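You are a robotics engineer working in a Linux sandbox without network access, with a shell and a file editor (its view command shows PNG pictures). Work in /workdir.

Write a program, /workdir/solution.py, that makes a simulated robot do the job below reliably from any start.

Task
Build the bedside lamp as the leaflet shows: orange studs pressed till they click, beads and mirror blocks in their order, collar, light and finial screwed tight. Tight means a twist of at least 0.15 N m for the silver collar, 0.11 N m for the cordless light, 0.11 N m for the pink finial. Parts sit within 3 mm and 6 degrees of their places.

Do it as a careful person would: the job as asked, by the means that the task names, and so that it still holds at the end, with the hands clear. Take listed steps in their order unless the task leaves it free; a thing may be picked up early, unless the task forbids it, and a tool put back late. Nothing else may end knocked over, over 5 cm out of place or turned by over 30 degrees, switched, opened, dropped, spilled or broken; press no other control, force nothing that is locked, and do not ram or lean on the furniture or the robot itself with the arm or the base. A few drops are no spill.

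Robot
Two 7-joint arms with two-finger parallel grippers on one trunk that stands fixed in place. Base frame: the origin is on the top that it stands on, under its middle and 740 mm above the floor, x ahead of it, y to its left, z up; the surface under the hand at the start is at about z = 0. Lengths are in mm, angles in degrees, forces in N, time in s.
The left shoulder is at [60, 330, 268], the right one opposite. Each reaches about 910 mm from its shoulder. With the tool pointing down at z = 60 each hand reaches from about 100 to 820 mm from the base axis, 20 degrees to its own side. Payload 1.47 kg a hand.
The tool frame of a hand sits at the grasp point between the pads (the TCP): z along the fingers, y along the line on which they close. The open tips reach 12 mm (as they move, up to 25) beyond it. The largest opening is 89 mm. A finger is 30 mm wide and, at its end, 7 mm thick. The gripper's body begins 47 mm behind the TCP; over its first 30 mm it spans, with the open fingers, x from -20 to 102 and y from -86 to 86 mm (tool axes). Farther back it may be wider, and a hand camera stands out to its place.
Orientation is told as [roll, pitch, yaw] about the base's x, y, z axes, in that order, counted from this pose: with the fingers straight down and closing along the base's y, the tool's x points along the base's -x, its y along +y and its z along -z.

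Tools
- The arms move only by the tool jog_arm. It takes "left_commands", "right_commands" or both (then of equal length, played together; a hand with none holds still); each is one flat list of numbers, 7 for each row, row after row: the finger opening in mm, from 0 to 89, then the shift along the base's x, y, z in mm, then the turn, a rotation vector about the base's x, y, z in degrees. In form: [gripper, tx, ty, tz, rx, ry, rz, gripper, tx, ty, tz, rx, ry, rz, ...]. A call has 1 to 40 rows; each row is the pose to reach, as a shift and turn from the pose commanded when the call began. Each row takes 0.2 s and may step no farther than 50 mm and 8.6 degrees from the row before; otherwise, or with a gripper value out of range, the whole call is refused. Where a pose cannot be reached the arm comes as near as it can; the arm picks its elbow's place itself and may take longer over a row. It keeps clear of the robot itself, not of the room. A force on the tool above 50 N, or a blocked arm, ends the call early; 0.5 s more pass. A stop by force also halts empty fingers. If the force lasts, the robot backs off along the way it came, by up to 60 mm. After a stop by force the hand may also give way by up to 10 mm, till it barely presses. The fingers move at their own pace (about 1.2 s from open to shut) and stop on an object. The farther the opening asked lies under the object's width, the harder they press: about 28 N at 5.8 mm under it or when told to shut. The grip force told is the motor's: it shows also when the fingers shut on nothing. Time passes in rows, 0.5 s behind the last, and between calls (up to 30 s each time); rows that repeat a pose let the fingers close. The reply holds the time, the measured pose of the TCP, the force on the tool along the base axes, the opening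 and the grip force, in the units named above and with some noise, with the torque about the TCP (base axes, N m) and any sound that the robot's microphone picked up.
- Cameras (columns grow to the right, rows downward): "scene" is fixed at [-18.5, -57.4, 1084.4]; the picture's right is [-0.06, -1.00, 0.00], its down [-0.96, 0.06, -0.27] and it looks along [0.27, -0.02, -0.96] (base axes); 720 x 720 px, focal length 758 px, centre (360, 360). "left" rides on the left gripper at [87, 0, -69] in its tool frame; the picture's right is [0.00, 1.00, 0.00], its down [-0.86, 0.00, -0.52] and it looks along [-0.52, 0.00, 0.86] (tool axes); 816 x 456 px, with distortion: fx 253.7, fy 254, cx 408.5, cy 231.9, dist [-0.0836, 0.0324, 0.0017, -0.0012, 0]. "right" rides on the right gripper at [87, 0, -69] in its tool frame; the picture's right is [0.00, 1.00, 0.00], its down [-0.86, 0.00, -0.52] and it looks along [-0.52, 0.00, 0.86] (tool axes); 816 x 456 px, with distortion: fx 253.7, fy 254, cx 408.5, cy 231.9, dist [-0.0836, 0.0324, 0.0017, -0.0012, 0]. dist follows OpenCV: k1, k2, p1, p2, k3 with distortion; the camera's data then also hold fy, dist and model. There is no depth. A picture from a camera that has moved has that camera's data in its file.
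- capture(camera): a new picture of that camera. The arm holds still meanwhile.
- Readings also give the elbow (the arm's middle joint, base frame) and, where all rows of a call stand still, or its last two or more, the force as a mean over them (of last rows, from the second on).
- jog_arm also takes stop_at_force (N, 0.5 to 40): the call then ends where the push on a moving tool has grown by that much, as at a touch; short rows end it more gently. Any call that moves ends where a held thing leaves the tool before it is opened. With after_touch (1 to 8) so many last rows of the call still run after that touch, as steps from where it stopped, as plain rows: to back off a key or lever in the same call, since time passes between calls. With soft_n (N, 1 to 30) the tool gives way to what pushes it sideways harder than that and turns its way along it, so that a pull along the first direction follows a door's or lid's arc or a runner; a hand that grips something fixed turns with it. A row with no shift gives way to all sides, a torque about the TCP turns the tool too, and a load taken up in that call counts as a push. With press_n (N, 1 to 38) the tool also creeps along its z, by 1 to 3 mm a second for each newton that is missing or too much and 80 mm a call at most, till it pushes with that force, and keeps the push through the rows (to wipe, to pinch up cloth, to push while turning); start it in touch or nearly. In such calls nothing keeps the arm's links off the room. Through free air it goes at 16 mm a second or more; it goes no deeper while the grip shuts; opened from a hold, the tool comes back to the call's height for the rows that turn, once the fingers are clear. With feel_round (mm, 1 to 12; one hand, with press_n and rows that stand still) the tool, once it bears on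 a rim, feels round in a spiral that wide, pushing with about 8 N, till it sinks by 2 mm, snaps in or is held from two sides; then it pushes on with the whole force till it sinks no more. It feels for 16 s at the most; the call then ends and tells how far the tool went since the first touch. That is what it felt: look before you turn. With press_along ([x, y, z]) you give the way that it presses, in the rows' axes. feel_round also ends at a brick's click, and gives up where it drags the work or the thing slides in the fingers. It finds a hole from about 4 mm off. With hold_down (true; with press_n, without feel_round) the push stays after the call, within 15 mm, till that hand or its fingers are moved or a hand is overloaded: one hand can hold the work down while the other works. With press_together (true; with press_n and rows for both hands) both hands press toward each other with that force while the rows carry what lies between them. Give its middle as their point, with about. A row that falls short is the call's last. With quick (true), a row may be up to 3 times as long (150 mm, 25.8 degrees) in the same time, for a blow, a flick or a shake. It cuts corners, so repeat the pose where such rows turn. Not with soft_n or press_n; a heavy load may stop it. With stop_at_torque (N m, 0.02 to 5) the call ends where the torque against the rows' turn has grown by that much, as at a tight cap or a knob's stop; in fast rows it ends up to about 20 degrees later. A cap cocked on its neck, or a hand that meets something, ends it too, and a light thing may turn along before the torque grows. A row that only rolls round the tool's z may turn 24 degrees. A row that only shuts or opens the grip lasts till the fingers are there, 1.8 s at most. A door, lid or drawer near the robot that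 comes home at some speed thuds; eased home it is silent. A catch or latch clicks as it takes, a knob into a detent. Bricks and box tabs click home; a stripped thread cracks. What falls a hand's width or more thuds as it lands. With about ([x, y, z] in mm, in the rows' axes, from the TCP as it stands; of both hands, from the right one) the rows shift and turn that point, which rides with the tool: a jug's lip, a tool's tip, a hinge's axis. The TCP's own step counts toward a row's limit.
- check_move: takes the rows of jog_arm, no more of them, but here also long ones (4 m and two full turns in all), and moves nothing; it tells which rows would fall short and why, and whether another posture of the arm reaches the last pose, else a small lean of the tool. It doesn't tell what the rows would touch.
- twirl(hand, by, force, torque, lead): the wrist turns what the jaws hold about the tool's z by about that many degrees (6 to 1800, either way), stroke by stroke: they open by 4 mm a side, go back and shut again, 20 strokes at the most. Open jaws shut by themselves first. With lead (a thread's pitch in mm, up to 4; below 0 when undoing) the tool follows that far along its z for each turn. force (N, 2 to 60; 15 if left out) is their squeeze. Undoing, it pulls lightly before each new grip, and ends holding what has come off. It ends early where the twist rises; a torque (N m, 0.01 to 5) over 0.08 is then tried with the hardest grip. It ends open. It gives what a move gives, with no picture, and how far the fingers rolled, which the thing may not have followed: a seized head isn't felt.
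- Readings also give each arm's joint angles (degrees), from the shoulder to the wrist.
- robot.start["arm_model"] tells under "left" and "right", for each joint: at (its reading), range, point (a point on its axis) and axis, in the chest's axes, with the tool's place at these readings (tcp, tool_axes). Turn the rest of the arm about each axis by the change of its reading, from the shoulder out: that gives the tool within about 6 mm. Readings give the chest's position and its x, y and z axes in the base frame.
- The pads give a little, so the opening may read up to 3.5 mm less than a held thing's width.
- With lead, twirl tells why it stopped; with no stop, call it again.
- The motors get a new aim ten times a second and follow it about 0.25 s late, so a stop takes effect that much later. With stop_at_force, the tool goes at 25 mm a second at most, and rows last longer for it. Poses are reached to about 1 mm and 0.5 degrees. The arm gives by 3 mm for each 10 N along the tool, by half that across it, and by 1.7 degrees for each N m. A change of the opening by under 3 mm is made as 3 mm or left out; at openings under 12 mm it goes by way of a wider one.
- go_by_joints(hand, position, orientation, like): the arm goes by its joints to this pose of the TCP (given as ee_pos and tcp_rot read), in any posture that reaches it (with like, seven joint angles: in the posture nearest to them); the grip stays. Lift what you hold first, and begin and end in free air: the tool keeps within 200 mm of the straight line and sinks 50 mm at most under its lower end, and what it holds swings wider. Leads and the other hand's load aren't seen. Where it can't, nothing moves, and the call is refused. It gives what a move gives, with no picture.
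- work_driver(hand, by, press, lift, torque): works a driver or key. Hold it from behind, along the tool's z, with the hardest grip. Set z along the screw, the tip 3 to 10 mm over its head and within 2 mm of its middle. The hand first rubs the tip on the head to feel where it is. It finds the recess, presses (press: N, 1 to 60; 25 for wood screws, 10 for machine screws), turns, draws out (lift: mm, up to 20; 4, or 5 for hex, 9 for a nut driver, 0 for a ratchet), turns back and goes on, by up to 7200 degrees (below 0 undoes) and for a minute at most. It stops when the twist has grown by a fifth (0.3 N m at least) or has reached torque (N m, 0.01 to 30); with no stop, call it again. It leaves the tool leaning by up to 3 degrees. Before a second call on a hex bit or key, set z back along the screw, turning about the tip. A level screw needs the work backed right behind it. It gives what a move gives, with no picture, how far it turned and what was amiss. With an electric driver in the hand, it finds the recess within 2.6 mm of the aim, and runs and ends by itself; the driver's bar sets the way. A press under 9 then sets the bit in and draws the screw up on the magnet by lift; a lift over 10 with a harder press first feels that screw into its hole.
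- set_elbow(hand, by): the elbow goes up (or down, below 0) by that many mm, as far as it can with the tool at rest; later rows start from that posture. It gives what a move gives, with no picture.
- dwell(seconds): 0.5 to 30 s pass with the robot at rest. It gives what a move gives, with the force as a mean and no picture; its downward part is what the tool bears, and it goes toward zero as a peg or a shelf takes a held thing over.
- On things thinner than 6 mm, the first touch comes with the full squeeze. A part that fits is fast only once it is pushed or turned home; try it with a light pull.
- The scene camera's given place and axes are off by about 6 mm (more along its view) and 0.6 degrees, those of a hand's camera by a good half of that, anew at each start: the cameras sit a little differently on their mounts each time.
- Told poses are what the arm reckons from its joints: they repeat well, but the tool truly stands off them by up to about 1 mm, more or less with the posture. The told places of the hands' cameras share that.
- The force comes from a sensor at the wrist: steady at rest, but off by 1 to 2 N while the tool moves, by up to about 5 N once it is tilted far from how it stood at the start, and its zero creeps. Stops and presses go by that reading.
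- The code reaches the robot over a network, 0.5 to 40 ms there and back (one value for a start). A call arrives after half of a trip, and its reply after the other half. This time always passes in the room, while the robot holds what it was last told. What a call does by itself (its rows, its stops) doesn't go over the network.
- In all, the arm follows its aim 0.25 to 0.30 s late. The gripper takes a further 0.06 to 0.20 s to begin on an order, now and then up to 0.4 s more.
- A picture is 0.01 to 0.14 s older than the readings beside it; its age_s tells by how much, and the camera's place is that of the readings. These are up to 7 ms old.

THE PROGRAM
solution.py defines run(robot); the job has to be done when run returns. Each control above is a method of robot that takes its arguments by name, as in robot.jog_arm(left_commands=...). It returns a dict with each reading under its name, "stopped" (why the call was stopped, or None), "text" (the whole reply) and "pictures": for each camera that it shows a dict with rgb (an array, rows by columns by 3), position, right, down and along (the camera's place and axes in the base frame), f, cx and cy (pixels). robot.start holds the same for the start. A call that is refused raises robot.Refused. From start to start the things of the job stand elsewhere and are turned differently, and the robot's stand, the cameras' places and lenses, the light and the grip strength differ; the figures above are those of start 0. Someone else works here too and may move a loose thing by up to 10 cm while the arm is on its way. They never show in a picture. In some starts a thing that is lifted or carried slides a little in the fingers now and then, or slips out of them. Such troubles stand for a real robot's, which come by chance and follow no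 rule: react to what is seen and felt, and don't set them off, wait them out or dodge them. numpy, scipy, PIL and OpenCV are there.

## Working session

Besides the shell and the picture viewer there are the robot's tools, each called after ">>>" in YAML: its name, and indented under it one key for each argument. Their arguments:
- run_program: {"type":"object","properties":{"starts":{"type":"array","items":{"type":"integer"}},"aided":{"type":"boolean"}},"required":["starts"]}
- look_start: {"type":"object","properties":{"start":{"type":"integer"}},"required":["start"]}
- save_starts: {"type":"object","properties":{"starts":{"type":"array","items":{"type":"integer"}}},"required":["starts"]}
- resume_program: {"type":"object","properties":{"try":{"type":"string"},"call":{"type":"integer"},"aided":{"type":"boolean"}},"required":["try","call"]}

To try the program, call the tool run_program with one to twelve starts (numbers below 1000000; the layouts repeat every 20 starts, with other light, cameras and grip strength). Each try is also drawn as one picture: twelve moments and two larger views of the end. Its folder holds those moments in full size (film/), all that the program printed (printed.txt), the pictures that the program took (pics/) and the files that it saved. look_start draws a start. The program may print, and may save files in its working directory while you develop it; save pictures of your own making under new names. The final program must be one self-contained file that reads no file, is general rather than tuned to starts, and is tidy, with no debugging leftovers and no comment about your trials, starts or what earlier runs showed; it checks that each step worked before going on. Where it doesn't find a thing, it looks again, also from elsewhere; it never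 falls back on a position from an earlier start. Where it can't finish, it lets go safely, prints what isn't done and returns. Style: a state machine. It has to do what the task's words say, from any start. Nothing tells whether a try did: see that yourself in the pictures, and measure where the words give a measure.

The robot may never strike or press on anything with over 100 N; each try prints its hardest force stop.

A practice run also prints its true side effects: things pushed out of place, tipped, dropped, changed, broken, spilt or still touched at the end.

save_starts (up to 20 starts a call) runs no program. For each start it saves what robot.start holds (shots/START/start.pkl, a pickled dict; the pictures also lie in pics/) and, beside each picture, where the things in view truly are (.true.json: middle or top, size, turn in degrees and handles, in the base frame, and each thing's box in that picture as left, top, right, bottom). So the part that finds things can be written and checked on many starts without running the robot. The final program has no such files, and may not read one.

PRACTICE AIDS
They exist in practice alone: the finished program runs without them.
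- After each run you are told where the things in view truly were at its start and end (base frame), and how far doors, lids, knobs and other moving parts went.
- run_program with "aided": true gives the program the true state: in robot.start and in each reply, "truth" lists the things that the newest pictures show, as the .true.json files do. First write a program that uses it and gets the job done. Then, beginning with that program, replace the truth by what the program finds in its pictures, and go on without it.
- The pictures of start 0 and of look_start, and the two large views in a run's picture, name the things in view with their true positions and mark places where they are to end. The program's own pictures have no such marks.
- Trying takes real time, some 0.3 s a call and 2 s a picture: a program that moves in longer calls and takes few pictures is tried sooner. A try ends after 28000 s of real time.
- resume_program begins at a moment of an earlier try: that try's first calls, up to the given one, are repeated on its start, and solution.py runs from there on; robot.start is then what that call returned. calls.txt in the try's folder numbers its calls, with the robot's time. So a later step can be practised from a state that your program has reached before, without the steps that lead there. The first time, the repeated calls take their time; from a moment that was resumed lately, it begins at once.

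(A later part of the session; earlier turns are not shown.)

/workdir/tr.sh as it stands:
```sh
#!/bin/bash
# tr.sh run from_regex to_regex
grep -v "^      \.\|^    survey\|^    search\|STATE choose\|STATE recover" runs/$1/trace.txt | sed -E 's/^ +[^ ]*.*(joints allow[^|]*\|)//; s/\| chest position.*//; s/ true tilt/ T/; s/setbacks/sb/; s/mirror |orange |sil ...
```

```bash
cd /workdir; ./tr.sh 015_start7 200 | sed -n 1,200p; ls runs/015_start7; cat runs/015_start7/printed.txt | tail -30
```

```text
STATE survey 0 sb 0 t 0
mounts [ 2.9  0.4 -2.7 -0.1 -0.  -0.1] [ 0.6 -0.6 11.9 -0.1  0.  -0. ] mat [ 191. -337.  -10.] [512. 530.  10.]
STATE examine 0 sb 0 t 214
    examine #19 stud [309.  -30.6  10. ] tilt 0 yaw 0 score 0.60 [(0, 59), (90, 32), (90, 27), (90, 26), (180, 25)] err [-0.   0.4  0. ] T 0 yaw 9.0 [10.0, 28.0]
STATE pick 0 sb 0 t 308
   grip [ 0.   0.  20.5] [ 0.  0. -1.] opening 31.3 cost 1.0
    hover #20 stud [307.7 -30.6  10. ] tilt 0 yaw 0 score 0.71 [-1.3  0.   0. ] err [-1.3  0.4  0. ] T 0 yaw 9.0 [10.0, 28.0]
STATE carry 0 sb 0 t 362
    in hand #21 stud score 0.50 -> 0.83 seen off [-0.1  1.   0.7] axis x 2.7 true off [ 1.5 -0.4  0.2] tilt 0
    lamp #21 [377.9  76.6  10. ] tilt 0 yaw 33 score 0.55 [ 0.5 -1.6  0. ] err [-0.1 -1.4  0.5] T 0 yaw -56.0 [10.0, 177.0]
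    in hand #22 stud score 0.49 -> 0.84 seen off [-0.7  1.   1.5] axis x 2.3 true off [ 0.7 -0.2  0.2] tilt 0
    lamp #22 [377.6  76.7  10. ] tilt 0 yaw 33 score 0.52 [-0.3  0.2  0. ] err [-0.4 -1.3  0.5] T 0 yaw -56.0 [10.0, 177.0]
STATE fit 0 sb 0 t 413
 the left tool went since the first touch: [0.1, 3.0, -11.2] 
   left -2.3048231354245523
STATE check 0 sb 0 t 458
    lamp #23 [377.8  76.9  10. ] tilt 0 yaw 33 score 0.49 [0.2 0.1 0. ] err [-0.2 -1.1  0.5] T 0 yaw -56.0 [10.0, 177.0]
    check #23 stud [387.6 126.8  35.4] tilt 0 yaw 33 score 0.68 [0.  0.  3.4] err [-0.4 -1.2  3.4] T 0 yaw -9.0 [32.0, 50.0]
STATE examine 1 sb 0 t 462
    examine #25 stud [282.6  38.9  10. ] tilt 0 yaw 0 score 0.72 [(0, 72), (90, 46), (90, 45), (90, 44), (180, 40)] err [-1.4 -0.1  0. ] T 0 yaw -140.0 [10.0, 28.0]
STATE pick 1 sb 0 t 493
   grip [ 0.   0.  20.5] [ 0.  0. -1.] opening 31.3 cost 1.0
    hover #26 stud [283.7  39.   10. ] tilt 0 yaw 0 score 0.67 [1.  0.1 0. ] err [-0.3  0.   0. ] T 0 yaw -140.0 [10.0, 28.0]
STATE carry 1 sb 0 t 548
    in hand #27 stud score 0.39 -> 0.71 seen off [-2.4 -0.   2.2] axis x 3.0 true off [ 0.5  0.4 -0.1] tilt 0
    lamp #27 [378.2  77.   10. ] tilt 0 yaw 33 score 0.32 [0.4 0.2 0. ] err [ 0.2 -1.   0.5] T 0 yaw -56.0 [10.0, 177.0]
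    in hand #28 stud score 0.40 -> 0.84 seen off [-3.1 -0.1  2.9] axis x 2.4 true off [ 0.3 -0.4  0.6] tilt 0
    lamp #28 [378.   77.3  10. ] tilt 0 yaw 34 score 0.33 [-0.1  0.3  0. ] err [ 0.  -0.7  0.5] T 0 yaw -56.0 [10.0, 177.0]
STATE fit 1 sb 0 t 601
 the right tool went since the first touch: [-0.1, 0.8, -2.8] 
   left -1.8963068382917427
STATE check 1 sb 0 t 673
    lamp #29 [377.9  77.8  10. ] tilt 0 yaw 34 score 0.44 [-0.1  0.5  0. ] err [-0.1 -0.2  0.5] T 0 yaw -56.0 [10.0, 177.0]
    check #29 stud [327.9  87.4  31.1] tilt 0 yaw 34 score 0.60 [ 0.   0.  -0.9] err [-0.1 -0.6 -0.9] T 0 yaw 171.0 [32.0, 50.0]
STATE examine 2 sb 0 t 678
    examine #31 stud [ 302.5 -128.4   10. ] tilt 0 yaw 0 score 0.62 [(0, 63), (90, 33), (90, 31), (90, 27), (180, -4)] err [-0.5  0.6  0. ] T 0 yaw 81.0 [10.0, 28.0]
STATE pick 2 sb 0 t 707
   grip [ 0.   0.  20.5] [ 0.  0. -1.] opening 31.3 cost 1.0
    hover #32 stud [ 304.4 -132.4   10. ] tilt 0 yaw 0 score 0.00 [ 1.9 -4.   0. ] err [-27.6  41.6   0. ] T 0 yaw 70.0 [10.0, 28.0]
SETBACK the stud is not where it was
STATE search 2 sb 1 t 741
STATE examine 2 sb 1 t 773
    examine #37 stud [ 332.  -173.3   10. ] tilt 0 yaw 0 score 0.67 [(0, 70), (90, 39), (90, 39), (180, 28), (90, 20)] err [0.  0.7 0. ] T 0 yaw 70.0 [10.0, 28.0]
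STATE pick 2 sb 1 t 795
   grip [ 0.   0.  20.5] [ 0.  0. -1.] opening 31.3 cost 1.1
    hover #38 stud [ 331.2 -173.5   10. ] tilt 0 yaw 0 score 0.74 [-0.8 -0.2  0. ] err [-0.8  0.5  0. ] T 0 yaw 70.0 [10.0, 28.0]
STATE carry 2 sb 1 t 835
    in hand #39 stud score 0.45 -> 0.80 seen off [-0.4  1.3  0.2] axis x 3.9 true off [ 0.3 -0.1  0.4] tilt 0
    lamp #39 [377.1  78.1  10. ] tilt 0 yaw 33 score 0.55 [-0.8  0.3  0. ] err [-0.9  0.1  0.5] T 0 yaw -56.0 [10.0, 177.0]
    in hand #40 stud score 0.37 -> 0.68 seen off [-1.   1.3  0.8] axis x 3.1 true off [0.7 0.4 0. ] tilt 0
    lamp #40 [377.   78.1  10. ] tilt 0 yaw 33 score 0.60 [-0. -0.  0.] err [-1.   0.1  0.5] T 0 yaw -56.0 [10.0, 177.0]
STATE fit 2 sb 1 t 869
 the left tool went since the first touch: [0.2, 0.9, -1.3] 
   left -0.508499482781378
STATE check 2 sb 1 t 910
    lamp #41 [376.9  78.2  10. ] tilt 0 yaw 33 score 0.68 [-0.1  0.1  0. ] err [-1.1  0.2  0.5] T 0 yaw -56.0 [10.0, 177.0]
    check #41 stud [367.   28.3  33.2] tilt 0 yaw 33 score 0.70 [0.  0.  1.2] err [-1.   0.3  1.2] T 0 yaw 97.0 [32.0, 50.0]
STATE examine 3 sb 0 t 914
    examine #43 stud [ 272.9 -311.    10. ] tilt 0 yaw 0 score 0.64 [(0, 67), (90, 36), (90, 26), (90, 23), (180, 15)] err [-0.1  0.   0. ] T 0 yaw -40.0 [10.0, 28.0]
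STATE pick 3 sb 0 t 943
   grip [ 0.   0.  20.5] [ 0.  0. -1.] opening 31.3 cost 1.8
    hover #44 stud [ 272.  -311.4   10. ] tilt 0 yaw 0 score 0.54 [-0.9 -0.4  0. ] err [-1.  -0.4  0. ] T 0 yaw -40.0 [10.0, 28.0]
STATE carry 3 sb 0 t 976
    in hand #45 stud score 0.11 -> 0.90 seen off [ 0.  -0.1 -1.4] axis x 3.0 true off [ 0.3 -0.5 -1.8] tilt 0
    lamp #45 [377.3  77.8  10. ] tilt 0 yaw 33 score 0.63 [ 0.4 -0.4  0. ] err [-0.7 -0.2  0.5] T 0 yaw -56.0 [10.0, 177.0]
    in hand #46 stud score 0.13 -> 0.86 seen off [ 0.  -0.2 -1.2] axis x 4.0 true off [ 0.7  0.5 -1.7] tilt 0
    lamp #46 [377.2  77.6  10. ] tilt 0 yaw 33 score 0.55 [-0.2 -0.1  0. ] err [-0.8 -0.4  0.5] T 0 yaw -56.0 [10.0, 177.0]
STATE fit 3 sb 0 t 1018
 the left tool went since the first touch: [0.7, 0.7, -1.2] 
   left -2.074266774607281
STATE check 3 sb 0 t 1070
    lamp #47 [377.1  77.6  10. ] tilt 0 yaw 33 score 0.54 [-0.  -0.1  0. ] err [-0.9 -0.4  0.5] T 0 yaw -56.0 [10.0, 177.0]
    check #47 stud [427.1  67.7  33.8] tilt 0 yaw 33 score 0.47 [0.  0.  1.8] err [-0.9 -0.3  1.8] T 0 yaw -139.0 [32.0, 50.0]
STATE examine 4 sb 0 t 1074
    examine #49 black bead [344.1 305.9  10. ] tilt 0 yaw 0 score 0.62 [(0, 140), (29, 12), (90, 8), (28, 8), (90, 7), (90, 7)] err [-0.9 -0.1 -0.5] T 0 yaw -25.0 [10.0, 23.0]
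STATE pick 4 sb 0 t 1099
   grip [ 0.   0.  20.1] [ 0.  0. -1.] opening 45.5 cost 1.9
    hover #50 black bead [343.4 306.1  10. ] tilt 0 yaw 0 score 0.53 [-0.7  0.2  0. ] err [-1.6  0.1 -0.5] T 0 yaw -25.0 [10.0, 23.0]
STATE carry 4 sb 0 t 1125
    in hand #51 black bead score 0.47 -> 0.69 seen off [ 0.9  1.4 -0.4] axis x -2.1 true off [ 1.6 -0.5 -0.6] tilt 0
    lamp #51 [377.1  78.1  10. ] tilt 0 yaw 33 score 0.49 [-0.   0.5  0. ] err [-0.9  0.1  0.5] T 0 yaw -56.0 [10.0, 177.0]
STATE fit 4 sb 0 t 1143
 the left tool went since the first touch: [-1.1, 2.3, -72.1] 
   left 72.70287538023429
STATE check 4 sb 0 t 1180
    lamp #52 [377.1  78.   10. ] tilt 0 yaw 33 score 0.49 [-0.  -0.1 -0. ] err [-0.9 -0.   0.5] T 0 yaw -56.0 [10.0, 177.0]
    check #52 black bead [377.1  78.   30.6] tilt 0 yaw 33 score 0.78 [ 0.   0.  -1.4] err [-0.9 -0.  -1.9] T 0 yaw -50.0 [32.0, 45.0]
STATE examine 5 sb 0 t 1185
    examine #54 block [371.6 239.3  10. ] tilt 0 yaw 76 score 0.66 [(0, 225), (0, 225), (0, 224), (90, 96), (90, 81), (90, 80)] err [-1.4  0.3 -0. ] T 0 yaw -103.0 [10.0, 38.0]
STATE pick 5 sb 0 t 1204
   grip [0.  0.  7.3] [ 0.  0. -1.] opening 41.9 cost 1.2
    hover #55 block [373.1 238.9  10. ] tilt 0 yaw 76 score 0.57 [ 1.5 -0.4  0. ] err [ 0.1 -0.1 -0. ] T 0 yaw -103.0 [10.0, 38.0]
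STATE carry 5 sb 0 t 1241
    in hand #56 block score 0.50 -> 0.63 seen off [ 0.2  0.1 -0.4] axis x -0.3 true off [0.6 0.2 0.3] tilt 0
    lamp #56 [377.5  78.7  10. ] tilt 0 yaw 34 score 0.35 [ 0.4  0.7 -0. ] err [-0.5  0.7  0.5] T 0 yaw -56.0 [10.0, 177.0]
STATE fit 5 sb 0 t 1255
 chest position: [0.1, 0.0, 267.9] | chest axes: [[1.0, 0.0, 0.0], [0.0, 1.0, 0.0], [0.0, 0.0, 1.0]]
   left 60.600741502574266
STATE check 5 sb 0 t 1316
    lamp #57 [377.1  78.8  10. ] tilt 0 yaw 33 score 0.37 [-0.4  0.1 -0. ] err [-0.9  0.8  0.5] T 0 yaw -56.0 [10.0, 177.0]
    check #57 block [377.1  78.8  44.5] tilt 0 yaw 24 score 0.44 [ 0.   0.  -0.5] err [-0.9  0.8 -0.5] T 0 yaw -155.0 [45.0, 73.0]
STATE examine 6 sb 0 t 1323
    examine #59 pink bead [204.4 340.7  10. ] tilt 0 yaw 0 score 0.74 [(0, 167), (0, 18), (90, 9), (90, -7), (90, -7)] err [-1.6 -0.3 -0.5] T 0 yaw -166.0 [10.0, 23.0]
STATE pick 6 sb 0 t 1355
   travel failed go_by_joints was refused: it found no way there; nothing moved
   grip [ 0.   0.  22.6] [-0.2  0.  -1. ] opening 45.5 cost 14.5
    hover #60 pink bead [205.7 341.   10. ] tilt 0 yaw 0 score 0.58 [1.4 0.3 0. ] err [-0.3  0.  -0.5] T 0 yaw -166.0 [10.0, 23.0]
STATE set_down 6 sb 0 t 1409
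    in hand #61 pink bead score 0.40 -> 0.67 seen off [ 2.2  0.1 -1.4] axis x -2.0 true off [0.5 0.  0.3] tilt 0
   set down [ 296. -105.   17.] tilt 0
STATE examine 6 sb 0 t 1462
    examine #63 pink bead [ 295.5 -104.6   10. ] tilt 0 yaw 0 score 0.66 [(0, 164), (90, -17), (90, -17), (90, -18)] err [-0.5  0.4 -0.5] T 0 yaw -106.0 [10.0, 23.0]
STATE pick 6 sb 0 t 1487
   grip [ 0.   0.  20.1] [ 0.  0. -1.] opening 45.5 cost 1.0
    hover #64 pink bead [ 294.6 -105.1   10. ] tilt 0 yaw 0 score 0.68 [-0.9 -0.5  0. ] err [-1.4 -0.1 -0.5] T 0 yaw -106.0 [10.0, 23.0]
STATE carry 6 sb 0 t 1540
    in hand #65 pink bead score 0.32 -> 0.68 seen off [-0.3  1.3 -0.4] axis x -0.0 true off [ 0.8  0.1 -0.9] tilt 0
    lamp #65 [377.1  78.   10. ] tilt 0 yaw 33 score 0.47 [ 0.  -0.8  0. ] err [-0.9  0.   0.5] T 0 yaw -56.0 [10.0, 177.0]
STATE fit 6 sb 0 t 1560
 chest position: [0.1, 0.0, 267.9] | chest axes: [[1.0, 0.0, 0.0], [0.0, 1.0, 0.0], [0.0, 0.0, 1.0]]
   left 31.702215213798624
STATE check 6 sb 0 t 1622
    lamp #66 [376.9  78.2  10. ] tilt 0 yaw 33 score 0.52 [-0.2  0.2  0. ] err [-1.1  0.2  0.5] T 0 yaw -56.0 [10.0, 177.0]
    check #66 pink bead [376.9  78.2  73.8] tilt 0 yaw 33 score 0.62 [0.  0.  0.8] err [-1.1  0.2  0.3] T 0 yaw -81.0 [73.0, 86.0]
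STATE examine 7 sb 0 t 1630
    examine #68 block [355.5 371.   10. ] tilt 0 yaw 28 score 0.64 [(0, 247), (0, 247), (0, 239), (90, 116), (90, 113), (90, 106)] err [-1.5 -0.   0. ] T 0 yaw 28.0 [10.0, 38.0]
STATE pick 7 sb 0 t 1662
   grip [0.  0.  7.3] [ 0.  0. -1.] opening 41.9 cost 1.7
    hover #69 block [355.2 370.5  10. ] tilt 0 yaw 28 score 0.69 [-0.3 -0.5  0. ] err [-1.8 -0.5  0. ] T 0 yaw 28.0 [10.0, 38.0]
STATE carry 7 sb 0 t 1706
    in hand #70 block score 0.50 -> 0.72 seen off [ 0.9  1.5 -0.5] axis x -1.4 true off [ 1.6  0.1 -0.2] tilt 0
    lamp #70 [376.9  78.2  10. ] tilt 0 yaw 34 score 0.51 [-0.  0.  0.] err [-1.1  0.2  0.5] T 0 yaw -56.0 [10.0, 177.0]
STATE fit 7 sb 0 t 1727
 the left tool went since the first touch: [0.3, 1.6, -59.0] 
   left 19.90070866901206
STATE check 7 sb 0 t 1807
    lamp #71 [376.7  78.   10. ] tilt 0 yaw 33 score 0.48 [-0.2 -0.2  0. ] err [-1.3  0.   0.5] T 0 yaw -56.0 [10.0, 177.0]
    check #71 block [376.7  78.   85.8] tilt 0 yaw 30 score 0.58 [ 0.   0.  -0.2] err [-1.3  0.  -0.2] T 0 yaw -61.0 [86.0, 114.0]
STATE examine 8 sb 0 t 1816
    examine #73 blue bead [117.7 119.5   0. ] tilt 0 yaw 0 score 0.68 [(0, 156), (15, 41), (90, 4), (90, 0), (90, -1)] err [-1.3 -0.5 -0.5] T 0 yaw -163.0 [0.0, 13.0]
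STATE pick 8 sb 0 t 1842
   travel failed go_by_joints was refused: it found no way there; nothing moved
   grip [ 0.   0.  20.1] [ 0.  0. -1.] opening 45.5 cost 1.1
    hover #74 blue bead [118.8 119.9   0. ] tilt 0 yaw 0 score 0.58 [1.1 0.4 0. ] err [-0.2 -0.1 -0.5] T 0 yaw -163.0 [0.0, 13.0]
STATE carry 8 sb 0 t 1897
    in hand #75 blue bead score 0.42 -> 0.68 seen off [-2.  -0.   2.8] axis x -2.1 true off [ 0.7 -0.   0.1] tilt 0
    lamp #75 [377.7  78.3  10. ] tilt 0 yaw 33 score 0.44 [1.  0.3 0. ] err [-0.3  0.3  0.5] T 0 yaw -56.0 [10.0, 177.0]
STATE fit 8 sb 0 t 1921
 the right tool went since the first touch: [-0.6, 0.4, -51.1] 
   left -0.09811092272619248
STATE check 8 sb 0 t 2015
    lamp #76 [377.8  78.1  10. ] tilt 0 yaw 33 score 0.41 [ 0.1 -0.3  0. ] err [-0.2  0.1  0.5] T 0 yaw -56.0 [10.0, 177.0]
    check #76 blue bead [377.8  78.1 111.5] tilt 0 yaw 33 score 0.37 [ 0.   0.  -2.5] err [-0.2 -0.9 -2. ] T 0 yaw -170.0 [114.0, 127.0]
STATE examine 9 sb 0 t 2022
    examine #78 block [400.4 424.1  10. ] tilt 0 yaw 31 score 0.64 [(0, 238), (0, 238), (0, 238), (90, 132), (90, 132), (90, 96)] err [-1.6  0.1  0. ] T 0 yaw -56.0 [10.0, 38.0]
STATE pick 9 sb 0 t 2051
   grip [0.  0.  7.3] [ 0.  0. -1.] opening 41.9 cost 1.3
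    hover #79 block [400.  423.7  10. ] tilt 0 yaw 31 score 0.61 [-0.4 -0.4  0. ] err [-2.  -0.3  0. ] T 0 yaw -56.0 [10.0, 38.0]
STATE carry 9 sb 0 t 2081
    in hand #80 block score 0.47 -> 0.76 seen off [ 0.5  1.3 -0.1] axis x -1.8 true off [ 2.3 -0.2  0. ] tilt 0
    lamp #80 [377.   78.2  10. ] tilt 0 yaw 34 score 0.47 [-0.8  0.1  0. ] err [-1.   0.2  0.5] T 0 yaw -56.0 [10.0, 177.0]
STATE fit 9 sb 0 t 2094
 the left tool went since the first touch: [-0.8, 0.4, -38.0] 
   left -0.39967515563401435
STATE check 9 sb 0 t 2139
    lamp #81 [377.2  77.9  10. ] tilt 0 yaw 33 score 0.48 [ 0.2 -0.3  0. ] err [-0.8 -0.1  0.5] T 0 yaw -56.0 [10.0, 177.0]
    check #81 block [377.2  77.9 126.7] tilt 0 yaw 37 score 0.44 [ 0.   0.  -0.3] err [-0.8 -0.1 -0.3] T 0 yaw -146.0 [127.0, 155.0]
STATE examine 10 sb 0 t 2144
    examine #83 black bead [218.2 271.7  10. ] tilt 0 yaw 0 score 0.76 [(0, 172), (90, 35), (90, 33), (21, 32), (27, 32), (27, 25)] err [-0.8 -0.3 -0.5] T 0 yaw -124.0 [10.0, 23.0]
STATE pick 10 sb 0 t 2163
   travel failed go_by_joints was refused: it found no way there; nothing moved
   travel failed go_by_joints was refused: it found no way there; nothing moved
   travel failed go_by_joints was refused: it found no way there; nothing moved
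   travel failed go_by_joints was refused: it found no way there; nothing moved
   grip [ 0.   0.  20.1] [ 0.  0. -1.] opening 45.5 cost 1.3
    hover #84 black bead [218.8 272.   10. ] tilt 0 yaw 0 score 0.38 [0.6 0.3 0. ] err [-0.2  0.  -0.5] T 0 yaw -124.0 [10.0, 23.0]
STATE carry 10 sb 0 t 2214
    in hand #85 black bead score 0.42 -> 0.66 seen off [-1.6 -0.6  1.8] axis x -1.5 true off [-0.4 -0.4  0.3] tilt 0
    lamp #85 [377.6  78.   10. ] tilt 0 yaw 33 score 0.36 [0.4 0.1 0. ] err [-0.4  0.   0.5] T 0 yaw -56.0 [10.0, 177.0]
STATE fit 10 sb 0 t 2237
 the right tool went since the first touch: [0.0, -0.6, -10.3] 
   left -0.3920979446382944
STATE check 10 sb 0 t 2318
    lamp #86 [377.6  78.   10. ] tilt 0 yaw 33 score 0.40 [ 0.1 -0.1  0. ] err [-0.4 -0.   0.5] T 0 yaw -56.0 [10.0, 177.0]
    check #86 black bead [377.6  78.  153.5] tilt 0 yaw 34 score 0.41 [ 0.   0.  -1.5] err [-0.4 -0.  -1. ] T 0 yaw -114.0 [155.0, 168.0]
STATE examine 11 sb 0 t 2322
    examine #88 collar [ 321.8 -284.7   10. ] tilt 0 yaw 0 score 0.33 [(0, 38), (90, 1), (17, 1), (90, -4), (37, -7), (24, -15)] err [-0.2  0.3  0. ] T 0 yaw 153.0 [10.0, 34.0]
STATE pick 11 sb 0 t 2346
   grip [ 0.   0.  19.8] [ 0.  0. -1.] opening 41.5 cost 1.7
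    hover #89 collar [ 321.  -285.8   10. ] tilt 0 yaw 0 score 0.43 [-0.8 -1.   0. ] err [-1.  -0.8  0. ] T 0 yaw 153.0 [10.0, 34.0]
STATE carry 11 sb 0 t 2389
    in hand #90 collar score 0.17 -> 0.44 seen off [ 3.7  1.2 -5.6] axis x 5.8 true off [-1.4 -0.1 -0.1] tilt 1
    lamp #90 [376.9  78.3  10. ] tilt 0 yaw 33 score 0.45 [-0.7  0.3  0. ] err [-1.1  0.3  0.5] T 0 yaw -56.0 [10.0, 177.0]
STATE fit 11 sb 0 t 2407
 the left tool went since the first touch: [-2.2, 1.1, 0.8] 
   left 4.202072469539843
STATE screw 11 sb 0 t 2495
    in hand #91 collar score 0.20 -> 0.63 seen off [-1.1  0.9 -0.8] axis x 2.2 true off [-0.5  0.1  0.2] tilt 1
    , 0.0, 160.1] | right_contact_force: [0.2, 0.2, 0.3] | right_mean force: [0.08, 0.26, 0.21] | right_moment: [-0.05, 0.05, -0.01] | right_grip_width: 88.7 | right_grasp_force: 0.1 | right_joint ang
    n force: [0.04, 0.2, 0.18] | right_moment: [-0.06, 0.06, -0.02] | right_grip_width: 88.7 | right_grasp_force: 0.1 | right_joint angles: [-45.5, -38.0, 0.2, 121.6, 0.2, 96.5, -25.4] | right_elbow: 
calls.txt
film
film.png
mounts.pkl
pics
printed.txt
solution.py
trace.txt
views.pks
Step 3: the orange stud is not where it was.
Step 15: the pink finial did not find its thread.
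Step 15: the left hand did not get through: None.
Step 15: the left hand did not get through: stopped in row 4 (left hand): the force on the tool passed its limit at 50 N (the readings are from after the stop); the commanded pose is now the measured one.
Step 15: the left hand did not get through: None.
Step 15: the left hand did not get through: stopped in row 4 (left hand): the force on the tool passed its limit at 56 N (the readings are from after the stop); the commanded pose is now the measured one.
Step 15: the left hand did not get through: stopped in row 4 (left hand): the force on the tool passed its limit at 55 N (the readings are from after the stop); the commanded pose is now the measured one.
Step 15: the left hand did not get through: stopped in row 4 (left hand): the force on the tool passed its limit at 72 N (the readings are from after the stop); the commanded pose is now the measured one.
Step 15: the left hand did not get through: None.
Step 15: the left hand did not get through: stopped in row 4 (left hand): the force on the tool passed its limit at 56 N (the readings are from after the stop); the commanded pose is now the measured one.
Step 15: the left hand did not get through: None.
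Not done: pink finial.
real time 5118 pictures 118
```

View /workdir/start0/pics/000_scene.png

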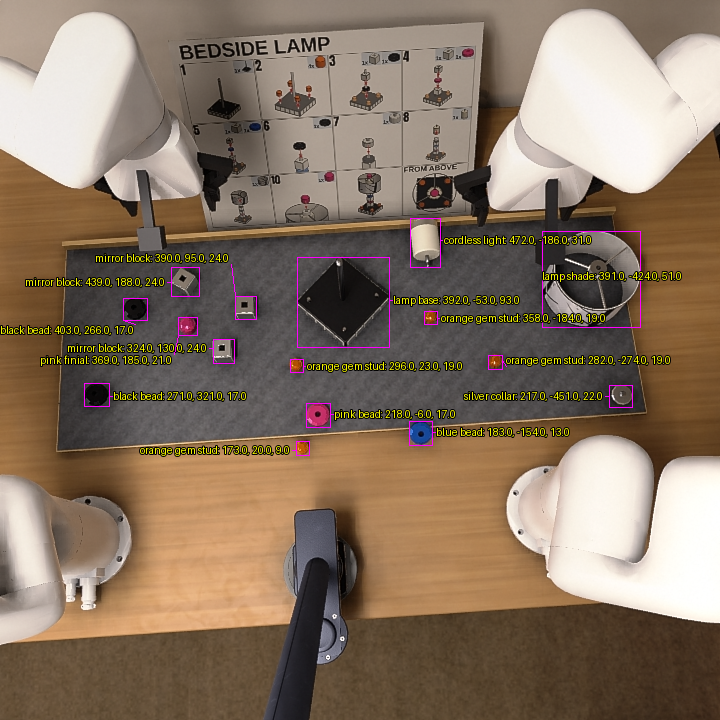

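```bash
cd /workdir; awk '/STATE fit 11/,0' runs/015_start7/trace.txt | grep -v "^    search" | cut -c1-210 | sed -n 1,120p
```

```text
STATE fit 11 setbacks 0 t 2407
      . l jog_a {'press_n': 8, 'feel_round': 3} [376.3  78.9 200.7] [  0   1 143] F [ 5  0 -3] w 26.9  stopped in row 5 (left hand): it sank and bears again, or is held from two sides; the commanded pose is now
     0.2, 96.5, -25.5] | right_elbow: [-37.2, -230.0, 531.0] | left joints allow a turn about the tool's z of: [180.0, -180.0] | the left tool went since the first touch: [-2.2, 1.1, 0.8] | chest position: [0.1
   left 4.202072469539843
STATE screw 11 setbacks 0 t 2495
    in hand #91 silver collar score 0.20 -> 0.63 seen off [-1.1  0.9 -0.8] axis x 2.2 true off [-0.5  0.1  0.2] tilt 1
      . l twirl {'by': 720, 'force': 25, 'torque': 0.21, 'lead': 1.25} [377.4  77.7 197.5] [ -1   1 143] F [ 1  0 -1] w 41.1   
    , 0.0, 160.1] | right_contact_force: [0.2, 0.2, 0.3] | right_mean force: [0.08, 0.26, 0.21] | right_moment: [-0.05, 0.05, -0.01] | right_grip_width: 88.7 | right_grasp_force: 0.1 | right_joint angles: [-45.
      . l twirl {'by': 720, 'force': 25, 'torque': 0.21, 'lead': 1.25} [376.5  78.3 195.6] [ -1   2 167] F [ 1  0 -1] w 41.1  the twist at the wrist rose to the torque asked for 
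    n force: [0.04, 0.2, 0.18] | right_moment: [-0.06, 0.06, -0.02] | right_grip_width: 88.7 | right_grasp_force: 0.1 | right_joint angles: [-45.5, -38.0, 0.2, 121.6, 0.2, 96.5, -25.4] | right_elbow: [-37.0, -2
      . l jog_a  [376.5  78.3 195.5] [ -1   2 167] F [ 1  0 -1] w 41.1   
STATE check 11 setbacks 0 t 3211
      . l jog_a  [376.9  78.6 245.4] [ -1   2 167] F [ 1  0 -1] w 41.1   
    lamp #92 lamp base [376.5  78.4  10. ] tilt 0 yaw 34 score 0.43 [-0.5  0.2  0. ] err [-0.5  0.4  0.5] true tilt 0 yaw -56.0 [10.0, 177.0]
    check #92 silver collar [376.5  78.4 168.5] tilt 0 yaw 34 score 0.54 [0.  0.  0.5] err [-0.5  0.4  0.5] true tilt 0 yaw -126.0 [168.0, 192.0]
STATE choose 12 setbacks 0 t 3216
STATE examine 12 setbacks 0 t 3216
      . l go_by  [481.4 -53.1 247.4] [  0   0 140] F [ 1  0 -1] w 41.1 [41 19  2 90  0 72  3]  
      . l jog_a  [482.4 -52.  160.3] [  0   0 140] F [ 1  0 -1] w 88.7   
      . l jog_a  [482.3 -52.4 247. ] [  0   0 140] F [ 1  0 -1] w 88.7   
      . l go_by  [ 420.3 -104.4  250. ] [  0 -20  40] F [ 1  0 -1] w 88.7 [ 56  19   2  90 -21  75 -75]  
      . l jog_a  [455.1 -74.9 125.2] [  0 -20  40] F [ 1  0 -1] w 88.7   
    examine #94 cordless light [487.2 -27.8  30.9] tilt 90 yaw 74 score 0.52 [(90, 232), (90, 120), (90, -14), (0, -28)] err [-1.1 -0.5 -0.1] true tilt 90 yaw -101.0 [10.0, 52.0]
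STATE pick 12 setbacks 0 t 3248
      . l jog_a  [ 420.  -104.   251.9] [  0 -20  40] F [ 1  0 -1] w 88.7   
      . l go_by  [478.4 -71.8 250.5] [  0 -15  79] F [ 1  0 -1] w 88.7 [ 50  30  -1  72 -11  87 -52]  
   grip [ 0.   0.  19.4] [ 1.  -0.  -0.3] opening 53.5 cost 16.9
      . l jog_a  [477.9 -71.2  94. ] [  0 -15  78] F [ 1  0 -1] w 52.9   
    hover #95 cordless light [487.5 -26.4  30.9] tilt 90 yaw 74 score 0.51 [0.3 1.4 0. ] err [-0.8  0.9 -0.1] true tilt 90 yaw -101.0 [10.0, 52.0]
      . l jog_a {'stop_at_force': 10} [478.1 -71.1  49.8] [  0 -15  78] F [ 1  0 -1] w 52.9   
      . l jog_a  [478.2 -71.2  50. ] [  0 -15  78] F [1 0 0] w 41.7   
      . l jog_a  [478.2 -71.3 262.1] [  0 -15  79] F [ 1  0 -2] w 41.7   
STATE set_down 12 setbacks 0 t 3297
      . l go_by  [329.8 230.3 391.4] [   0    0 -180] F [ 1  0 -2] w 41.7 [ 19 -35   0 121   0  94  20]  
      . l go_by  [279.7 -71.6 267.7] [-1 75 -1] F [ 1  0 -1] w 41.7 [  31   39   11   78   43  122 -135]  
      . l jog_a  [280.4 -70.2  67.7] [ 0 75  0] F [ 1  0 -2] w 41.7   
    in hand #96 cordless light score 0.42 -> 0.58 seen off [-0.2 -0.8  0.4] axis x -0.1 true off [0.7 0.2 0.2] tilt 1
      . l jog_a {'stop_at_force': 4} [279.9 -71.6  55.8] [ 0 75  0] F [0 0 0] w 41.7  stopped in row 2 (left hand): the force on the tool changed by as much as was asked; the commanded pose now lies on the row'
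      . l jog_a  [279.9 -71.6  55.8] [ 0 75  0] F [0 0 0] w 53.6   
   set down [261. -72.  37.] tilt 0
      . l jog_a  [279.  -71.6 255.5] [ 0 75  0] F [ 1  0 -1] w 53.6   
STATE choose 12 setbacks 0 t 3396
STATE examine 12 setbacks 0 t 3396
      . l go_by  [249.4 520.2 399.3] [   0    0 -160] F [ 1  0 -1] w 53.6 [-45 -38   0 122   0  96 -25]  
      . r go_by  [261.1 -71.6 246.7] [   0    0 -120] F [0 0 0] w 88.7 [ 51 -29   1 141   1  68  -8]  
      . r jog_a  [260.3 -72.1 167.7] [   0    0 -120] F [0 0 0] w 88.7   
      . r jog_a  [261.  -71.6 246.9] [   0    0 -120] F [0 0 0] w 88.7   
      . r go_by  [260.5 -71.2 246.5] [ 0  0 80] F [0 0 0] w 88.7 [ 52 -29   0 141   0  68 152]  
      . r jog_a  [261.6 -72.1 137.6] [ 0  0 80] F [0 0 0] w 88.7   
    examine #98 cordless light [260.4 -70.8  10. ] tilt 0 yaw 0 score 0.48 [(0, 233), (90, -45), (90, -59), (90, -61)] err [-0.6  0.2 -0.5] true tilt 0 yaw 5.0 [10.0, 83.0]
STATE pick 12 setbacks 0 t 3437
      . r jog_a  [260.8 -71.7 246.8] [ 0  0 80] F [0 0 0] w 88.7   
      . r go_by  [ 249.3 -520.2  400.2] [  0   0 160] F [-1  0  0] w 88.7 [-46 -38   0 122   0  96 -26]  
      . l go_by  [260.2 -71.2 246.9] [  0   0 120] F [ 1  0 -2] w 53.6 [ 59  -5   5 119   0  66   3]  
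   grip [ 0.   0.  13.9] [ 0.  0. -1.] opening 53.5 cost 1.2
      . l jog_a  [260.4 -70.5 108.6] [  0   0 120] F [ 0  0 -1] w 53.6   
    hover #99 cordless light [259.8 -71.9  10. ] tilt 0 yaw 0 score 0.62 [-0.7 -1.1  0. ] err [-1.2 -0.9 -0.5] true tilt 0 yaw 5.0 [10.0, 83.0]
      . l jog_a {'stop_at_force': 10} [259.8 -72.2  63.9] [  0   0 120] F [ 1  0 -1] w 53.6   
      . l jog_a  [259.9 -72.   63.9] [  0   0 120] F [ 1  0 -1] w 38.8   
      . l jog_a  [259.9 -71.3 276.6] [  0   0 120] F [ 1  0 -2] w 38.8   
STATE carry 12 setbacks 0 t 3499
      . l go_by  [376.2  76.8 276.1] [  0   0 139] F [ 1  0 -2] w 38.8 [ 37 -14   1 124   0  70  -2]  
    in hand #100 cordless light score 0.10 -> 0.32 seen off [ 0.1  1.4 -0.7] axis x 0.4 true off [-0.1  0.  -0.3] tilt 0
    lamp #100 lamp base [376.4  78.2  10. ] tilt 0 yaw 34 score 0.39 [-0.  -0.2  0. ] err [-0.6  0.2  0.5] true tilt 0 yaw -56.0 [10.0, 177.0]
      . l jog_a {'stop_at_force': 8} [377.4  79.4 253.7] [  0   0 139] F [ 1  0 -2] w 38.8   
STATE fit 12 setbacks 0 t 3518
      . l jog_a {'press_n': 8, 'feel_round': 3} [378.8  79.1 242.7] [  0   0 138] F [-6 -1  7] w 38.8   
    ent: [-0.02, -0.06, -0.02] | right_grip_width: 88.7 | right_grasp_force: 0.0 | right_joint angles: [-45.7, -38.0, 0.3, 121.5, 0.4, 96.5, -25.4] | right_elbow: [-37.0, -229.8, 531.0] | left joints allow a tu
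   left 4.80203280681738
STATE screw 12 setbacks 0 t 3663
    in hand #101 cordless light score 0.14 -> 0.37 seen off [-0.3  1.1 -0.3] axis x 0.3 true off [ 0.4 -0.2  0.3] tilt 0
      . l twirl {'by': 720, 'force': 25, 'torque': 0.16, 'lead': 1.25} [377.8  78.2 239.7] [  0   0 139] F [ 1  0 -2] w 57.6   
    .1, 159.9] | right_contact_force: [-0.5, 0.1, 0.2] | right_mean force: [-0.55, 0.15, 0.21] | right_moment: [-0.04, -0.06, -0.02] | right_grip_width: 88.7 | right_grasp_force: 0.1 | right_joint angles: [-45.
      . l twirl {'by': 720, 'force': 25, 'torque': 0.16, 'lead': 1.25} [377.6  78.5 238.4] [  0   0 141] F [ 0  0 -1] w 57.6  the twist at the wrist rose to the torque asked for 
    force: [-0.49, 0.1, 0.17] | right_moment: [-0.04, -0.04, -0.02] | right_grip_width: 88.7 | right_grasp_force: 0.0 | right_joint angles: [-45.7, -38.0, 0.3, 121.5, 0.4, 96.5, -25.4] | right_elbow: [-37.0, -2
      . l jog_a  [377.6  78.5 238.4] [  0   0 141] F [ 0  0 -1] w 53.6   
STATE check 12 setbacks 0 t 4053
      . l jog_a  [377.4  78.6 288.4] [  0   0 141] F [ 0  0 -1] w 53.6   
    lamp #102 lamp base [376.9  78.6  10. ] tilt 0 yaw 34 score 0.40 [0.4 0.4 0. ] err [-1.1  0.6  0.5] true tilt 0 yaw -56.0 [10.0, 177.0]
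    check #102 cordless light [376.9  78.6 184.3] tilt 0 yaw 36 score 0.48 [0.  0.  0.3] err [-1.1  0.6 -0.2] true tilt 0 yaw 27.0 [185.0, 258.0]
STATE choose 13 setbacks 0 t 4056
STATE examine 13 setbacks 0 t 4056
      . l jog_a  [377.1  78.5 312.7] [  0   0 141] F [ 0  0 -1] w 53.6   
      . l go_by  [249.5 520.2 400.7] [   0    0 -160] F [ 0  0 -1] w 53.6 [-46 -38   0 121   0  97 -25]  
      . r go_by  [ 449.6 -260.7  312.2] [   0    0 -160] F [0 0 0] w 88.7 [ 10 -16   0 120   0  77 -10]  
      . r jog_a  [ 449.2 -259.9  219.7] [   0    0 -160] F [-1  0  0] w 88.7   
      . r jog_a  [ 449.5 -259.8  312.5] [   0    0 -160] F [0 0 0] w 88.7   
      . r go_by  [ 449.8 -260.2  312.5] [ 0  0 40] F [0 1 0] w 88.7 [  8 -16   2 120   0  76 150]  
      . r jog_a  [ 449.2 -260.8  189. ] [ 0  0 40] F [0 0 0] w 88.7   
    examine #104 lamp shade [ 449.8 -260.3   10. ] tilt 0 yaw 99 score 0.69 [(0, 957), (0, 722), (0, 688)] err [-0.2  0.7 -0. ] true tilt 0 yaw -110.0 [10.0, 92.0]
STATE pick 13 setbacks 0 t 4087
      . r jog_a  [ 449.1 -260.4  312.5] [ 0  0 40] F [-1  0  0] w 88.7   
      . r go_by  [ 450.3 -260.4  312. ] [   0    0 -165] F [0 0 0] w 88.7 [ 11 -16  -1 120   0  76  -5]  
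   grip [ 0.   0.  20.4] [ 0.  0. -1.] opening 38.0 cost 1.0
      . r jog_a  [ 449.2 -260.5  155.2] [   0    0 -165] F [-1  0  0] w 37.6   
    hover #105 lamp shade [ 449.8 -260.5   10. ] tilt 0 yaw 99 score 0.70 [ 0.1 -0.2  0. ] err [-0.2  0.5 -0. ] true tilt 0 yaw -110.0 [10.0, 92.0]
      . r jog_a {'stop_at_force': 10} [ 449.6 -260.2  109.7] [   0    0 -165] F [0 0 0] w 37.6   
      . r jog_a  [ 450.1 -260.1  110. ] [   0    0 -165] F [0 0 0] w 23.6   
      . r jog_a  [ 449.3 -259.9  387. ] [   0    0 -165] F [-1  0 -1] w 23.6   
STATE carry 13 setbacks 0 t 4130
      . r go_by  [376.8  79.6 387.1] [   0    0 -140] F [0 0 0] w 23.6 [52 10  0 79  0 91 12]  
    in hand #106 lamp shade score 0.51 -> 0.60 seen off [-0.5 -0.6  0.5] axis x -0.2 true off [ 0.  -0.6  0.1] tilt 0
    lamp #106 lamp base [375.9  80.6  10. ] tilt 0 yaw 34 score 0.40 [-1.   2.1  0. ] err [-2.1  2.6  0.5] true tilt 0 yaw -56.0 [10.0, 177.0]
      . r jog_a {'stop_at_force': 8} [377.3  79.7 315.6] [   0    0 -140] F [ 0  0 -1] w 23.6   
    in hand #107 lamp shade score 0.51 -> 0.59 seen off [-0.4 -0.6  0.3] axis x -0.3 true off [ 0.4 -0.5 -0.4] tilt 0
    lamp #107 lamp base [375.4  81.3  10. ] tilt 0 yaw 34 score 0.62 [-0.5  0.7 -0. ] err [-2.6  3.3  0.5] true tilt 0 yaw -56.0 [10.0, 177.0]
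      . r jog_a {'stop_at_force': 8} [375.2  82.5 294.3] [   0    0 -140] F [0 0 0] w 23.6   
STATE fit 13 setbacks 0 t 4158
      . r jog_a {'press_n': 8, 'feel_round': 4} [377.6  78.8 268.6] [   0    1 -140] F [0 0 1] w 23.1  stopped in row 5 (right hand): it sank and bears again, or is held from two sides; the commanded pose is no
    , 70.2, 12.4] | right_elbow: [114.9, -260.0, 552.0] | right joints allow a turn about the tool's z of: [160.0, -190.0] | the right tool went since the first touch: [1.9, -4.0, -19.1] | chest position: [0.1,
   left 0.6044401177285295
      . r jog_a  [377.6  78.8 268.6] [   0    1 -140] F [-1  0  0] w 38.4   
STATE check 13 setbacks 0 t 4202
      . r jog_a  [377.5  78.8 318.8] [   0    1 -140] F [-1  0  0] w 38.4   
    lamp #108 lamp base [375.8  80.   10. ] tilt 0 yaw 33 score 0.28 [ 0.4 -1.3  0. ] err [-2.2  2.   0.5] true tilt 0 yaw -56.0 [10.0, 177.0]
    check #108 lamp shade [375.8  80.  166.2] tilt 0 yaw 31 score 0.28 [ 0.   0.  -1.8] err [-1.2  1.  -2.8] true tilt 0 yaw -84.0 [169.0, 251.0]
STATE choose 14 setbacks 0 t 4205
STATE examine 14 setbacks 0 t 4205
      . r go_by  [ 249.6 -519.3  400.1] [  0   0 160] F [0 0 0] w 38.4 [-46 -38   0 122   0  96 -26]  
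      . l go_by  [498.9 340.5 312.1] [   0    0 -180] F [ 0  0 -1] w 53.6 [ -2  -8   0 112   0  76  -1]  
```

```bash
cd /workdir; awk '/STATE carry 0/,/STATE examine 2/' runs/015_start7/trace.txt | cut -c1-200 | grep "^      \.\|STATE" | sed -n 1,60p; tail -5 runs/015_start7/calls.txt | cut -c1-300; grep -c . runs/015_start7/calls.txt
```

```text
STATE carry 0 setbacks 0 t 362
      . l go_by  [387.3 127.9 236.3] [  0   0 104] F [0 0 0] w 16.3 [ 31 -16   1 132   0  64 -44]  
      . l jog_a {'stop_at_force': 8} [387.7 126.2 100.3] [  0   0 104] F [1 0 0] w 16.3   
      . l jog_a {'stop_at_force': 8} [387.2 126.   79.1] [  0   0 104] F [0 0 0] w 16.3   
STATE fit 0 setbacks 0 t 413
      . l jog_a {'press_n': 28, 'feel_round': 4} [387.8 128.8  58.8] [  0   1 104] F [0 0 0] w 16.3  stopped in row 5 (left hand): it sank and bears again, or is held from two sides; the commanded pos
      . l jog_a  [387.7 128.8  58.7] [  0   1 104] F [1 0 0] w 30.8   
STATE check 0 setbacks 0 t 458
      . l jog_a  [388.  128.7 109.1] [  0   1 104] F [0 0 0] w 30.8   
STATE choose 1 setbacks 0 t 462
STATE examine 1 setbacks 0 t 462
      . l jog_a  [387.8 128.6 232.4] [  0   1 104] F [ 1  0 -1] w 30.8   
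      . l go_by  [282.7  39.3 232.3] [  0   0 120] F [0 0 0] w 30.8 [ 51 -20   2 136   1  64  -8]  
      . l jog_a  [283.5  40.6 148.4] [  0   0 120] F [0 0 0] w 88.7   
      . l jog_a  [283.9  40.4 232.6] [  0   0 120] F [0 0 0] w 88.7   
      . l go_by  [283.6  40.1 231.7] [  0   0 -80] F [0 0 0] w 88.7 [ 51 -20   1 136   0  64 152]  
      . l jog_a  [283.   39.6 119. ] [  0   0 -80] F [ 0  0 -1] w 88.7   
STATE pick 1 setbacks 0 t 493
      . l jog_a  [282.4  39.5 231.7] [  0   0 -80] F [0 0 0] w 88.7   
      . l go_by  [249.9 519.8 399.6] [   0    0 -160] F [1 0 0] w 88.7 [-46 -38   0 122   0  96 -25]  
      . r go_by  [282.6  39.2 231.5] [   0    0 -120] F [-1  0  0] w 88.7 [ 57  -7   2 124   0  63  -1]  
      . r jog_a  [282.4  38.8  84.1] [   0    0 -120] F [-1  0  0] w 31.6   
      . r jog_a {'stop_at_force': 10} [283.9  38.8  38.5] [   0    0 -120] F [-1  0  0] w 31.6   
      . r jog_a  [283.9  38.8  38.5] [   0    0 -120] F [0 0 0] w 16.8   
      . r jog_a  [283.8  38.2 235.5] [   0    0 -120] F [-1  0  0] w 16.8   
STATE carry 1 setbacks 0 t 548
      . r go_by  [328.4  86.3 235.4] [   0    0 -166] F [-1  0  0] w 16.8 [ 51   5   6 110   0  65  44]  
      . r jog_a {'stop_at_force': 8} [327.8  87.5 100.1] [   0    0 -166] F [0 0 0] w 16.8   
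      . r jog_a {'stop_at_force': 8} [327.3  86.7  77.9] [   0    0 -166] F [0 0 0] w 16.8   
STATE fit 1 setbacks 0 t 601
      . r jog_a {'press_n': 28, 'feel_round': 4} [328.1  88.3  58.6] [   1    0 -166] F [0 1 2] w 16.3  stopped in row 5 (right hand): it sank and bears again, or is held from two sides; the commanded
      . r jog_a  [328.1  88.3  58.5] [   1    0 -166] F [0 0 0] w 30.8   
STATE check 1 setbacks 0 t 673
      . r jog_a  [327.9  88.6 108.9] [   1    0 -166] F [0 0 0] w 30.8   
STATE choose 2 setbacks 0 t 678
STATE examine 2 setbacks 0 t 678
615 1172.0 s jog_arm
616 1173.2 s jog_arm
617 1177.7 s check_move
618 1179.0 s jog_arm
619 1180.1 s jog_arm
619
```

```bash
cd /workdir; awk '/STATE choose 14 setbacks 0/,0' runs/015_start7/trace.txt | grep -v "^    search" | cut -c1-250 | sed -n 1,45p; awk '/STATE fit 4/,/STATE examine 6/' runs/015_start7/trace.txt | cut -c1-330 | grep "^      \. . jog_a {'press\|STATE fit\|left "; grep -n "go_by_joints was refused" -B2 runs/015_start7/trace.txt | cut -c1-150 | head -50
```

```text
STATE choose 14 setbacks 0 t 4205
STATE examine 14 setbacks 0 t 4205
      . r go_by  [ 249.6 -519.3  400.1] [  0   0 160] F [0 0 0] w 38.4 [-46 -38   0 122   0  96 -26]  
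      . l go_by  [498.9 340.5 312.1] [   0    0 -180] F [ 0  0 -1] w 53.6 [ -2  -8   0 112   0  76  -1]  
      . l jog_a  [498.4 339.2 150.8] [   0    0 -180] F [ 0  0 -2] w 88.7   
      . l jog_a  [498.8 339.3 312.5] [   0    0 -180] F [ 0  0 -1] w 88.7   
      . l go_by  [479.7 446.1 316.5] [  0 -20 -80] F [ 0  0 -1] w 88.7 [-15  -6 -10 110  18  82  71]  
      . l jog_a  [493.1 373.2 114.9] [  0 -20 -80] F [ 0  0 -1] w 88.7   
    examine #110 pink finial [498.6 337.4  10. ] tilt 0 yaw 0 score 0.49 [(0, 51), (180, 49), (90, 29), (90, 25), (180, 18), (90, 16)] err [-1.4 -0.6  0. ] true tilt 0 yaw 104.0 [10.0, 32.0]
      . l jog_a  [481.2 444.4 315. ] [  0 -20 -80] F [ 0  0 -1] w 88.7   
      . l go_by  [480.3 233.6 315.2] [  0 -20  80] F [ 0  0 -1] w 88.7 [ 13  -7  10 112 -19  80 -73]  
      . l jog_a  [493.1 306.  115.5] [  0 -20  80] F [ 0  0 -1] w 88.7   
    examine #111 pink finial [498.7 338.3  10. ] tilt 0 yaw 0 score 0.51 [(0, 84), (180, 58), (90, 30), (90, 20), (90, 17), (180, -3)] err [-1.3  0.3  0. ] true tilt 0 yaw 104.0 [10.0, 32.0]
STATE pick 14 setbacks 0 t 4249
      . l jog_a  [480.4 234.3 316.5] [  0 -20  80] F [ 0  0 -1] w 88.7   
      . l go_by  [490.2 339.  312.5] [  0   0 180] F [ 0  0 -2] w 88.7 [ -2 -10   0 113   0  76  -1]  
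   grip [ 9.   0.  19.9] [ 0.  0. -1.] opening 37.0 cost 13.0
      . l jog_a  [489.1 337.4  82.4] [  0   0 180] F [ 0  0 -1] w 36.7   
    hover #112 pink finial [497.9 338.4  10. ] tilt 0 yaw 0 score 0.32 [-0.8  0.1  0. ] err [-2.1  0.4  0. ] true tilt 0 yaw 104.0 [10.0, 32.0]
      . l jog_a {'stop_at_force': 10} [488.6 338.   37.7] [  0   0 180] F [ 0  0 -1] w 36.7   
      . l jog_a  [489.5 338.6  37.6] [  0   0 180] F [ 1  0 -1] w 23.1   
      . l jog_a  [488.9 338.3 315.1] [  0   0 180] F [ 0  0 -2] w 23.1   
STATE set_down 14 setbacks 0 t 4280
      . l go_by  [441.8 340.3 315.1] [  0   0 180] F [ 1  0 -2] w 23.1 [ -2 -19   0 122   0  77  -2]  
      . l jog_a  [440.7 339.6  49. ] [  0   0 180] F [ 0  0 -1] w 23.1   
    in hand #113 pink finial score 0.25 -> 0.61 seen off [ 4.3  0.4 -4.2] axis x 3.5 true off [ 1.8 -0.5  0.4] tilt 0
      . l jog_a {'stop_at_force': 4} [441.7 340.1  37.5] [  0   0 180] F [ 0  0 -1] w 23.1  stopped in row 2 (left hand): the force on the tool changed by as much as was asked; the commanded pose now lies on the row's line, as far along as the tool g
      . l jog_a  [441.7 340.1  37.4] [  0   0 180] F [ 0  0 -1] w 37.6   
   set down [450. 340.  21.] tilt 0
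      . l jog_a  [440.8 340.4 312.3] [  0   0 180] F [ 0  0 -2] w 37.6   
STATE choose 14 setbacks 0 t 4324
STATE examine 14 setbacks 0 t 4324
      . l jog_a  [450.9 339.3 150.7] [  0   0 180] F [ 0  0 -2] w 88.7   
      . l jog_a  [450.3 339.6 312.5] [  0   0 180] F [ 0  0 -1] w 88.7   
      . l go_by  [432.1 445.9 315.9] [  0 -20 -80] F [ 0  0 -2] w 88.7 [-19 -14  -8 118  17  82  70]  
      . l jog_a  [444.2 373.2 114.2] [  0 -20 -80] F [ 1  0 -2] w 88.7   
    examine #115 pink finial [450.8 339.1  10. ] tilt 0 yaw 0 score 0.65 [(0, 86), (90, 49), (90, 37), (90, 32), (180, 26)] err [-1.2 -0.9  0. ] true tilt 0 yaw 105.0 [10.0, 32.0]
STATE pick 14 setbacks 0 t 4347
      . l jog_a  [430.9 446.2 317.2] [  0 -20 -80] F [ 1  0 -1] w 88.7   
      . l go_by  [451.  338.7 312.2] [  0   0 180] F [ 0  0 -1] w 88.7 [ -1 -17   0 121   0  76  -1]  
   grip [ 0.   0.  19.9] [ 0.  0. -1.] opening 37.0 cost 1.1
      . l jog_a  [451.1 339.3  82.2] [   0    0 -180] F [ 0  0 -1] w 37.6   
    hover #116 pink finial [450.8 339.   10. ] tilt 0 yaw 0 score 0.51 [ 0.1 -0.1  0. ] err [-1.2 -1.   0. ] true tilt 0 yaw 105.0 [10.0, 32.0]
      . l jog_a {'stop_at_force': 10} [450.5 338.8  38.5] [  0   0 180] F [ 0  0 -2] w 37.6   
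      . l jog_a  [450.4 338.8  38.5] [  0   0 180] F [ 0  0 -1] w 23.1   
STATE fit 4 setbacks 0 t 1143
      . l jog_a {'press_n': 8, 'feel_round': 4} [376.5  79.  132.1] [  0   1 144] F [ 1  0 -1] w 30.4   
    ght_moment: [0.09, -0.02, 0.0] | right_grip_width: 88.7 | right_grasp_force: 0.1 | right_joint angles: [-45.7, -37.7, 0.5, 121.3, 0.2, 96.6, -25.4] | right_elbow: [-36.1, -231.0, 532.0] | left joints allow a turn about the tool's z of: [170.0, -170.0] | the left tool went since the first touch: [-1.1, 2.3, -72.1] | chest pos
   left 72.70287538023429
STATE fit 5 setbacks 0 t 1255
      . r jog_a {'press_n': 8, 'feel_round': 4} [377.7  78.4 132.8] [   0    0 -146] F [0 0 0] w 28.1   
   left 60.600741502574266
322-      . l jog_a  [298.  502.3 236.8] [   0  -40 -120] F [ 1 -1 -1] w 88.4   
323-      . l go_by  [249.6 519.5 399.5] [   0    0 -160] F [ 1 -1 -1] w 88.4 [-46 -38   1 122   0  96 -26]  
324:   travel failed go_by_joints was refused: it found no way there; nothing moved
--
414-      . l jog_a  [201.6 120.  236. ] [  0 -20 180] F [ 1  0 -1] w 88.7   
415-      . l go_by  [249.2 520.6 400.6] [   0    0 -160] F [ 1  0 -1] w 88.7 [-46 -38   0 121   0  97 -25]  
416:   travel failed go_by_joints was refused: it found no way there; nothing moved
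--
481-      . l jog_a  [250.3  91.2 236.3] [  0 -40 100] F [ 0  0 -1] w 88.7   
482-      . l go_by  [249.8 520.3 399.6] [   0    0 -160] F [ 1  0 -1] w 88.7 [-46 -38   0 122   0  96 -26]  
483:   travel failed go_by_joints was refused: it found no way there; nothing moved
484:   travel failed go_by_joints was refused: it found no way there; nothing moved
485:   travel failed go_by_joints was refused: it found no way there; nothing moved
486:   travel failed go_by_joints was refused: it found no way there; nothing moved
```

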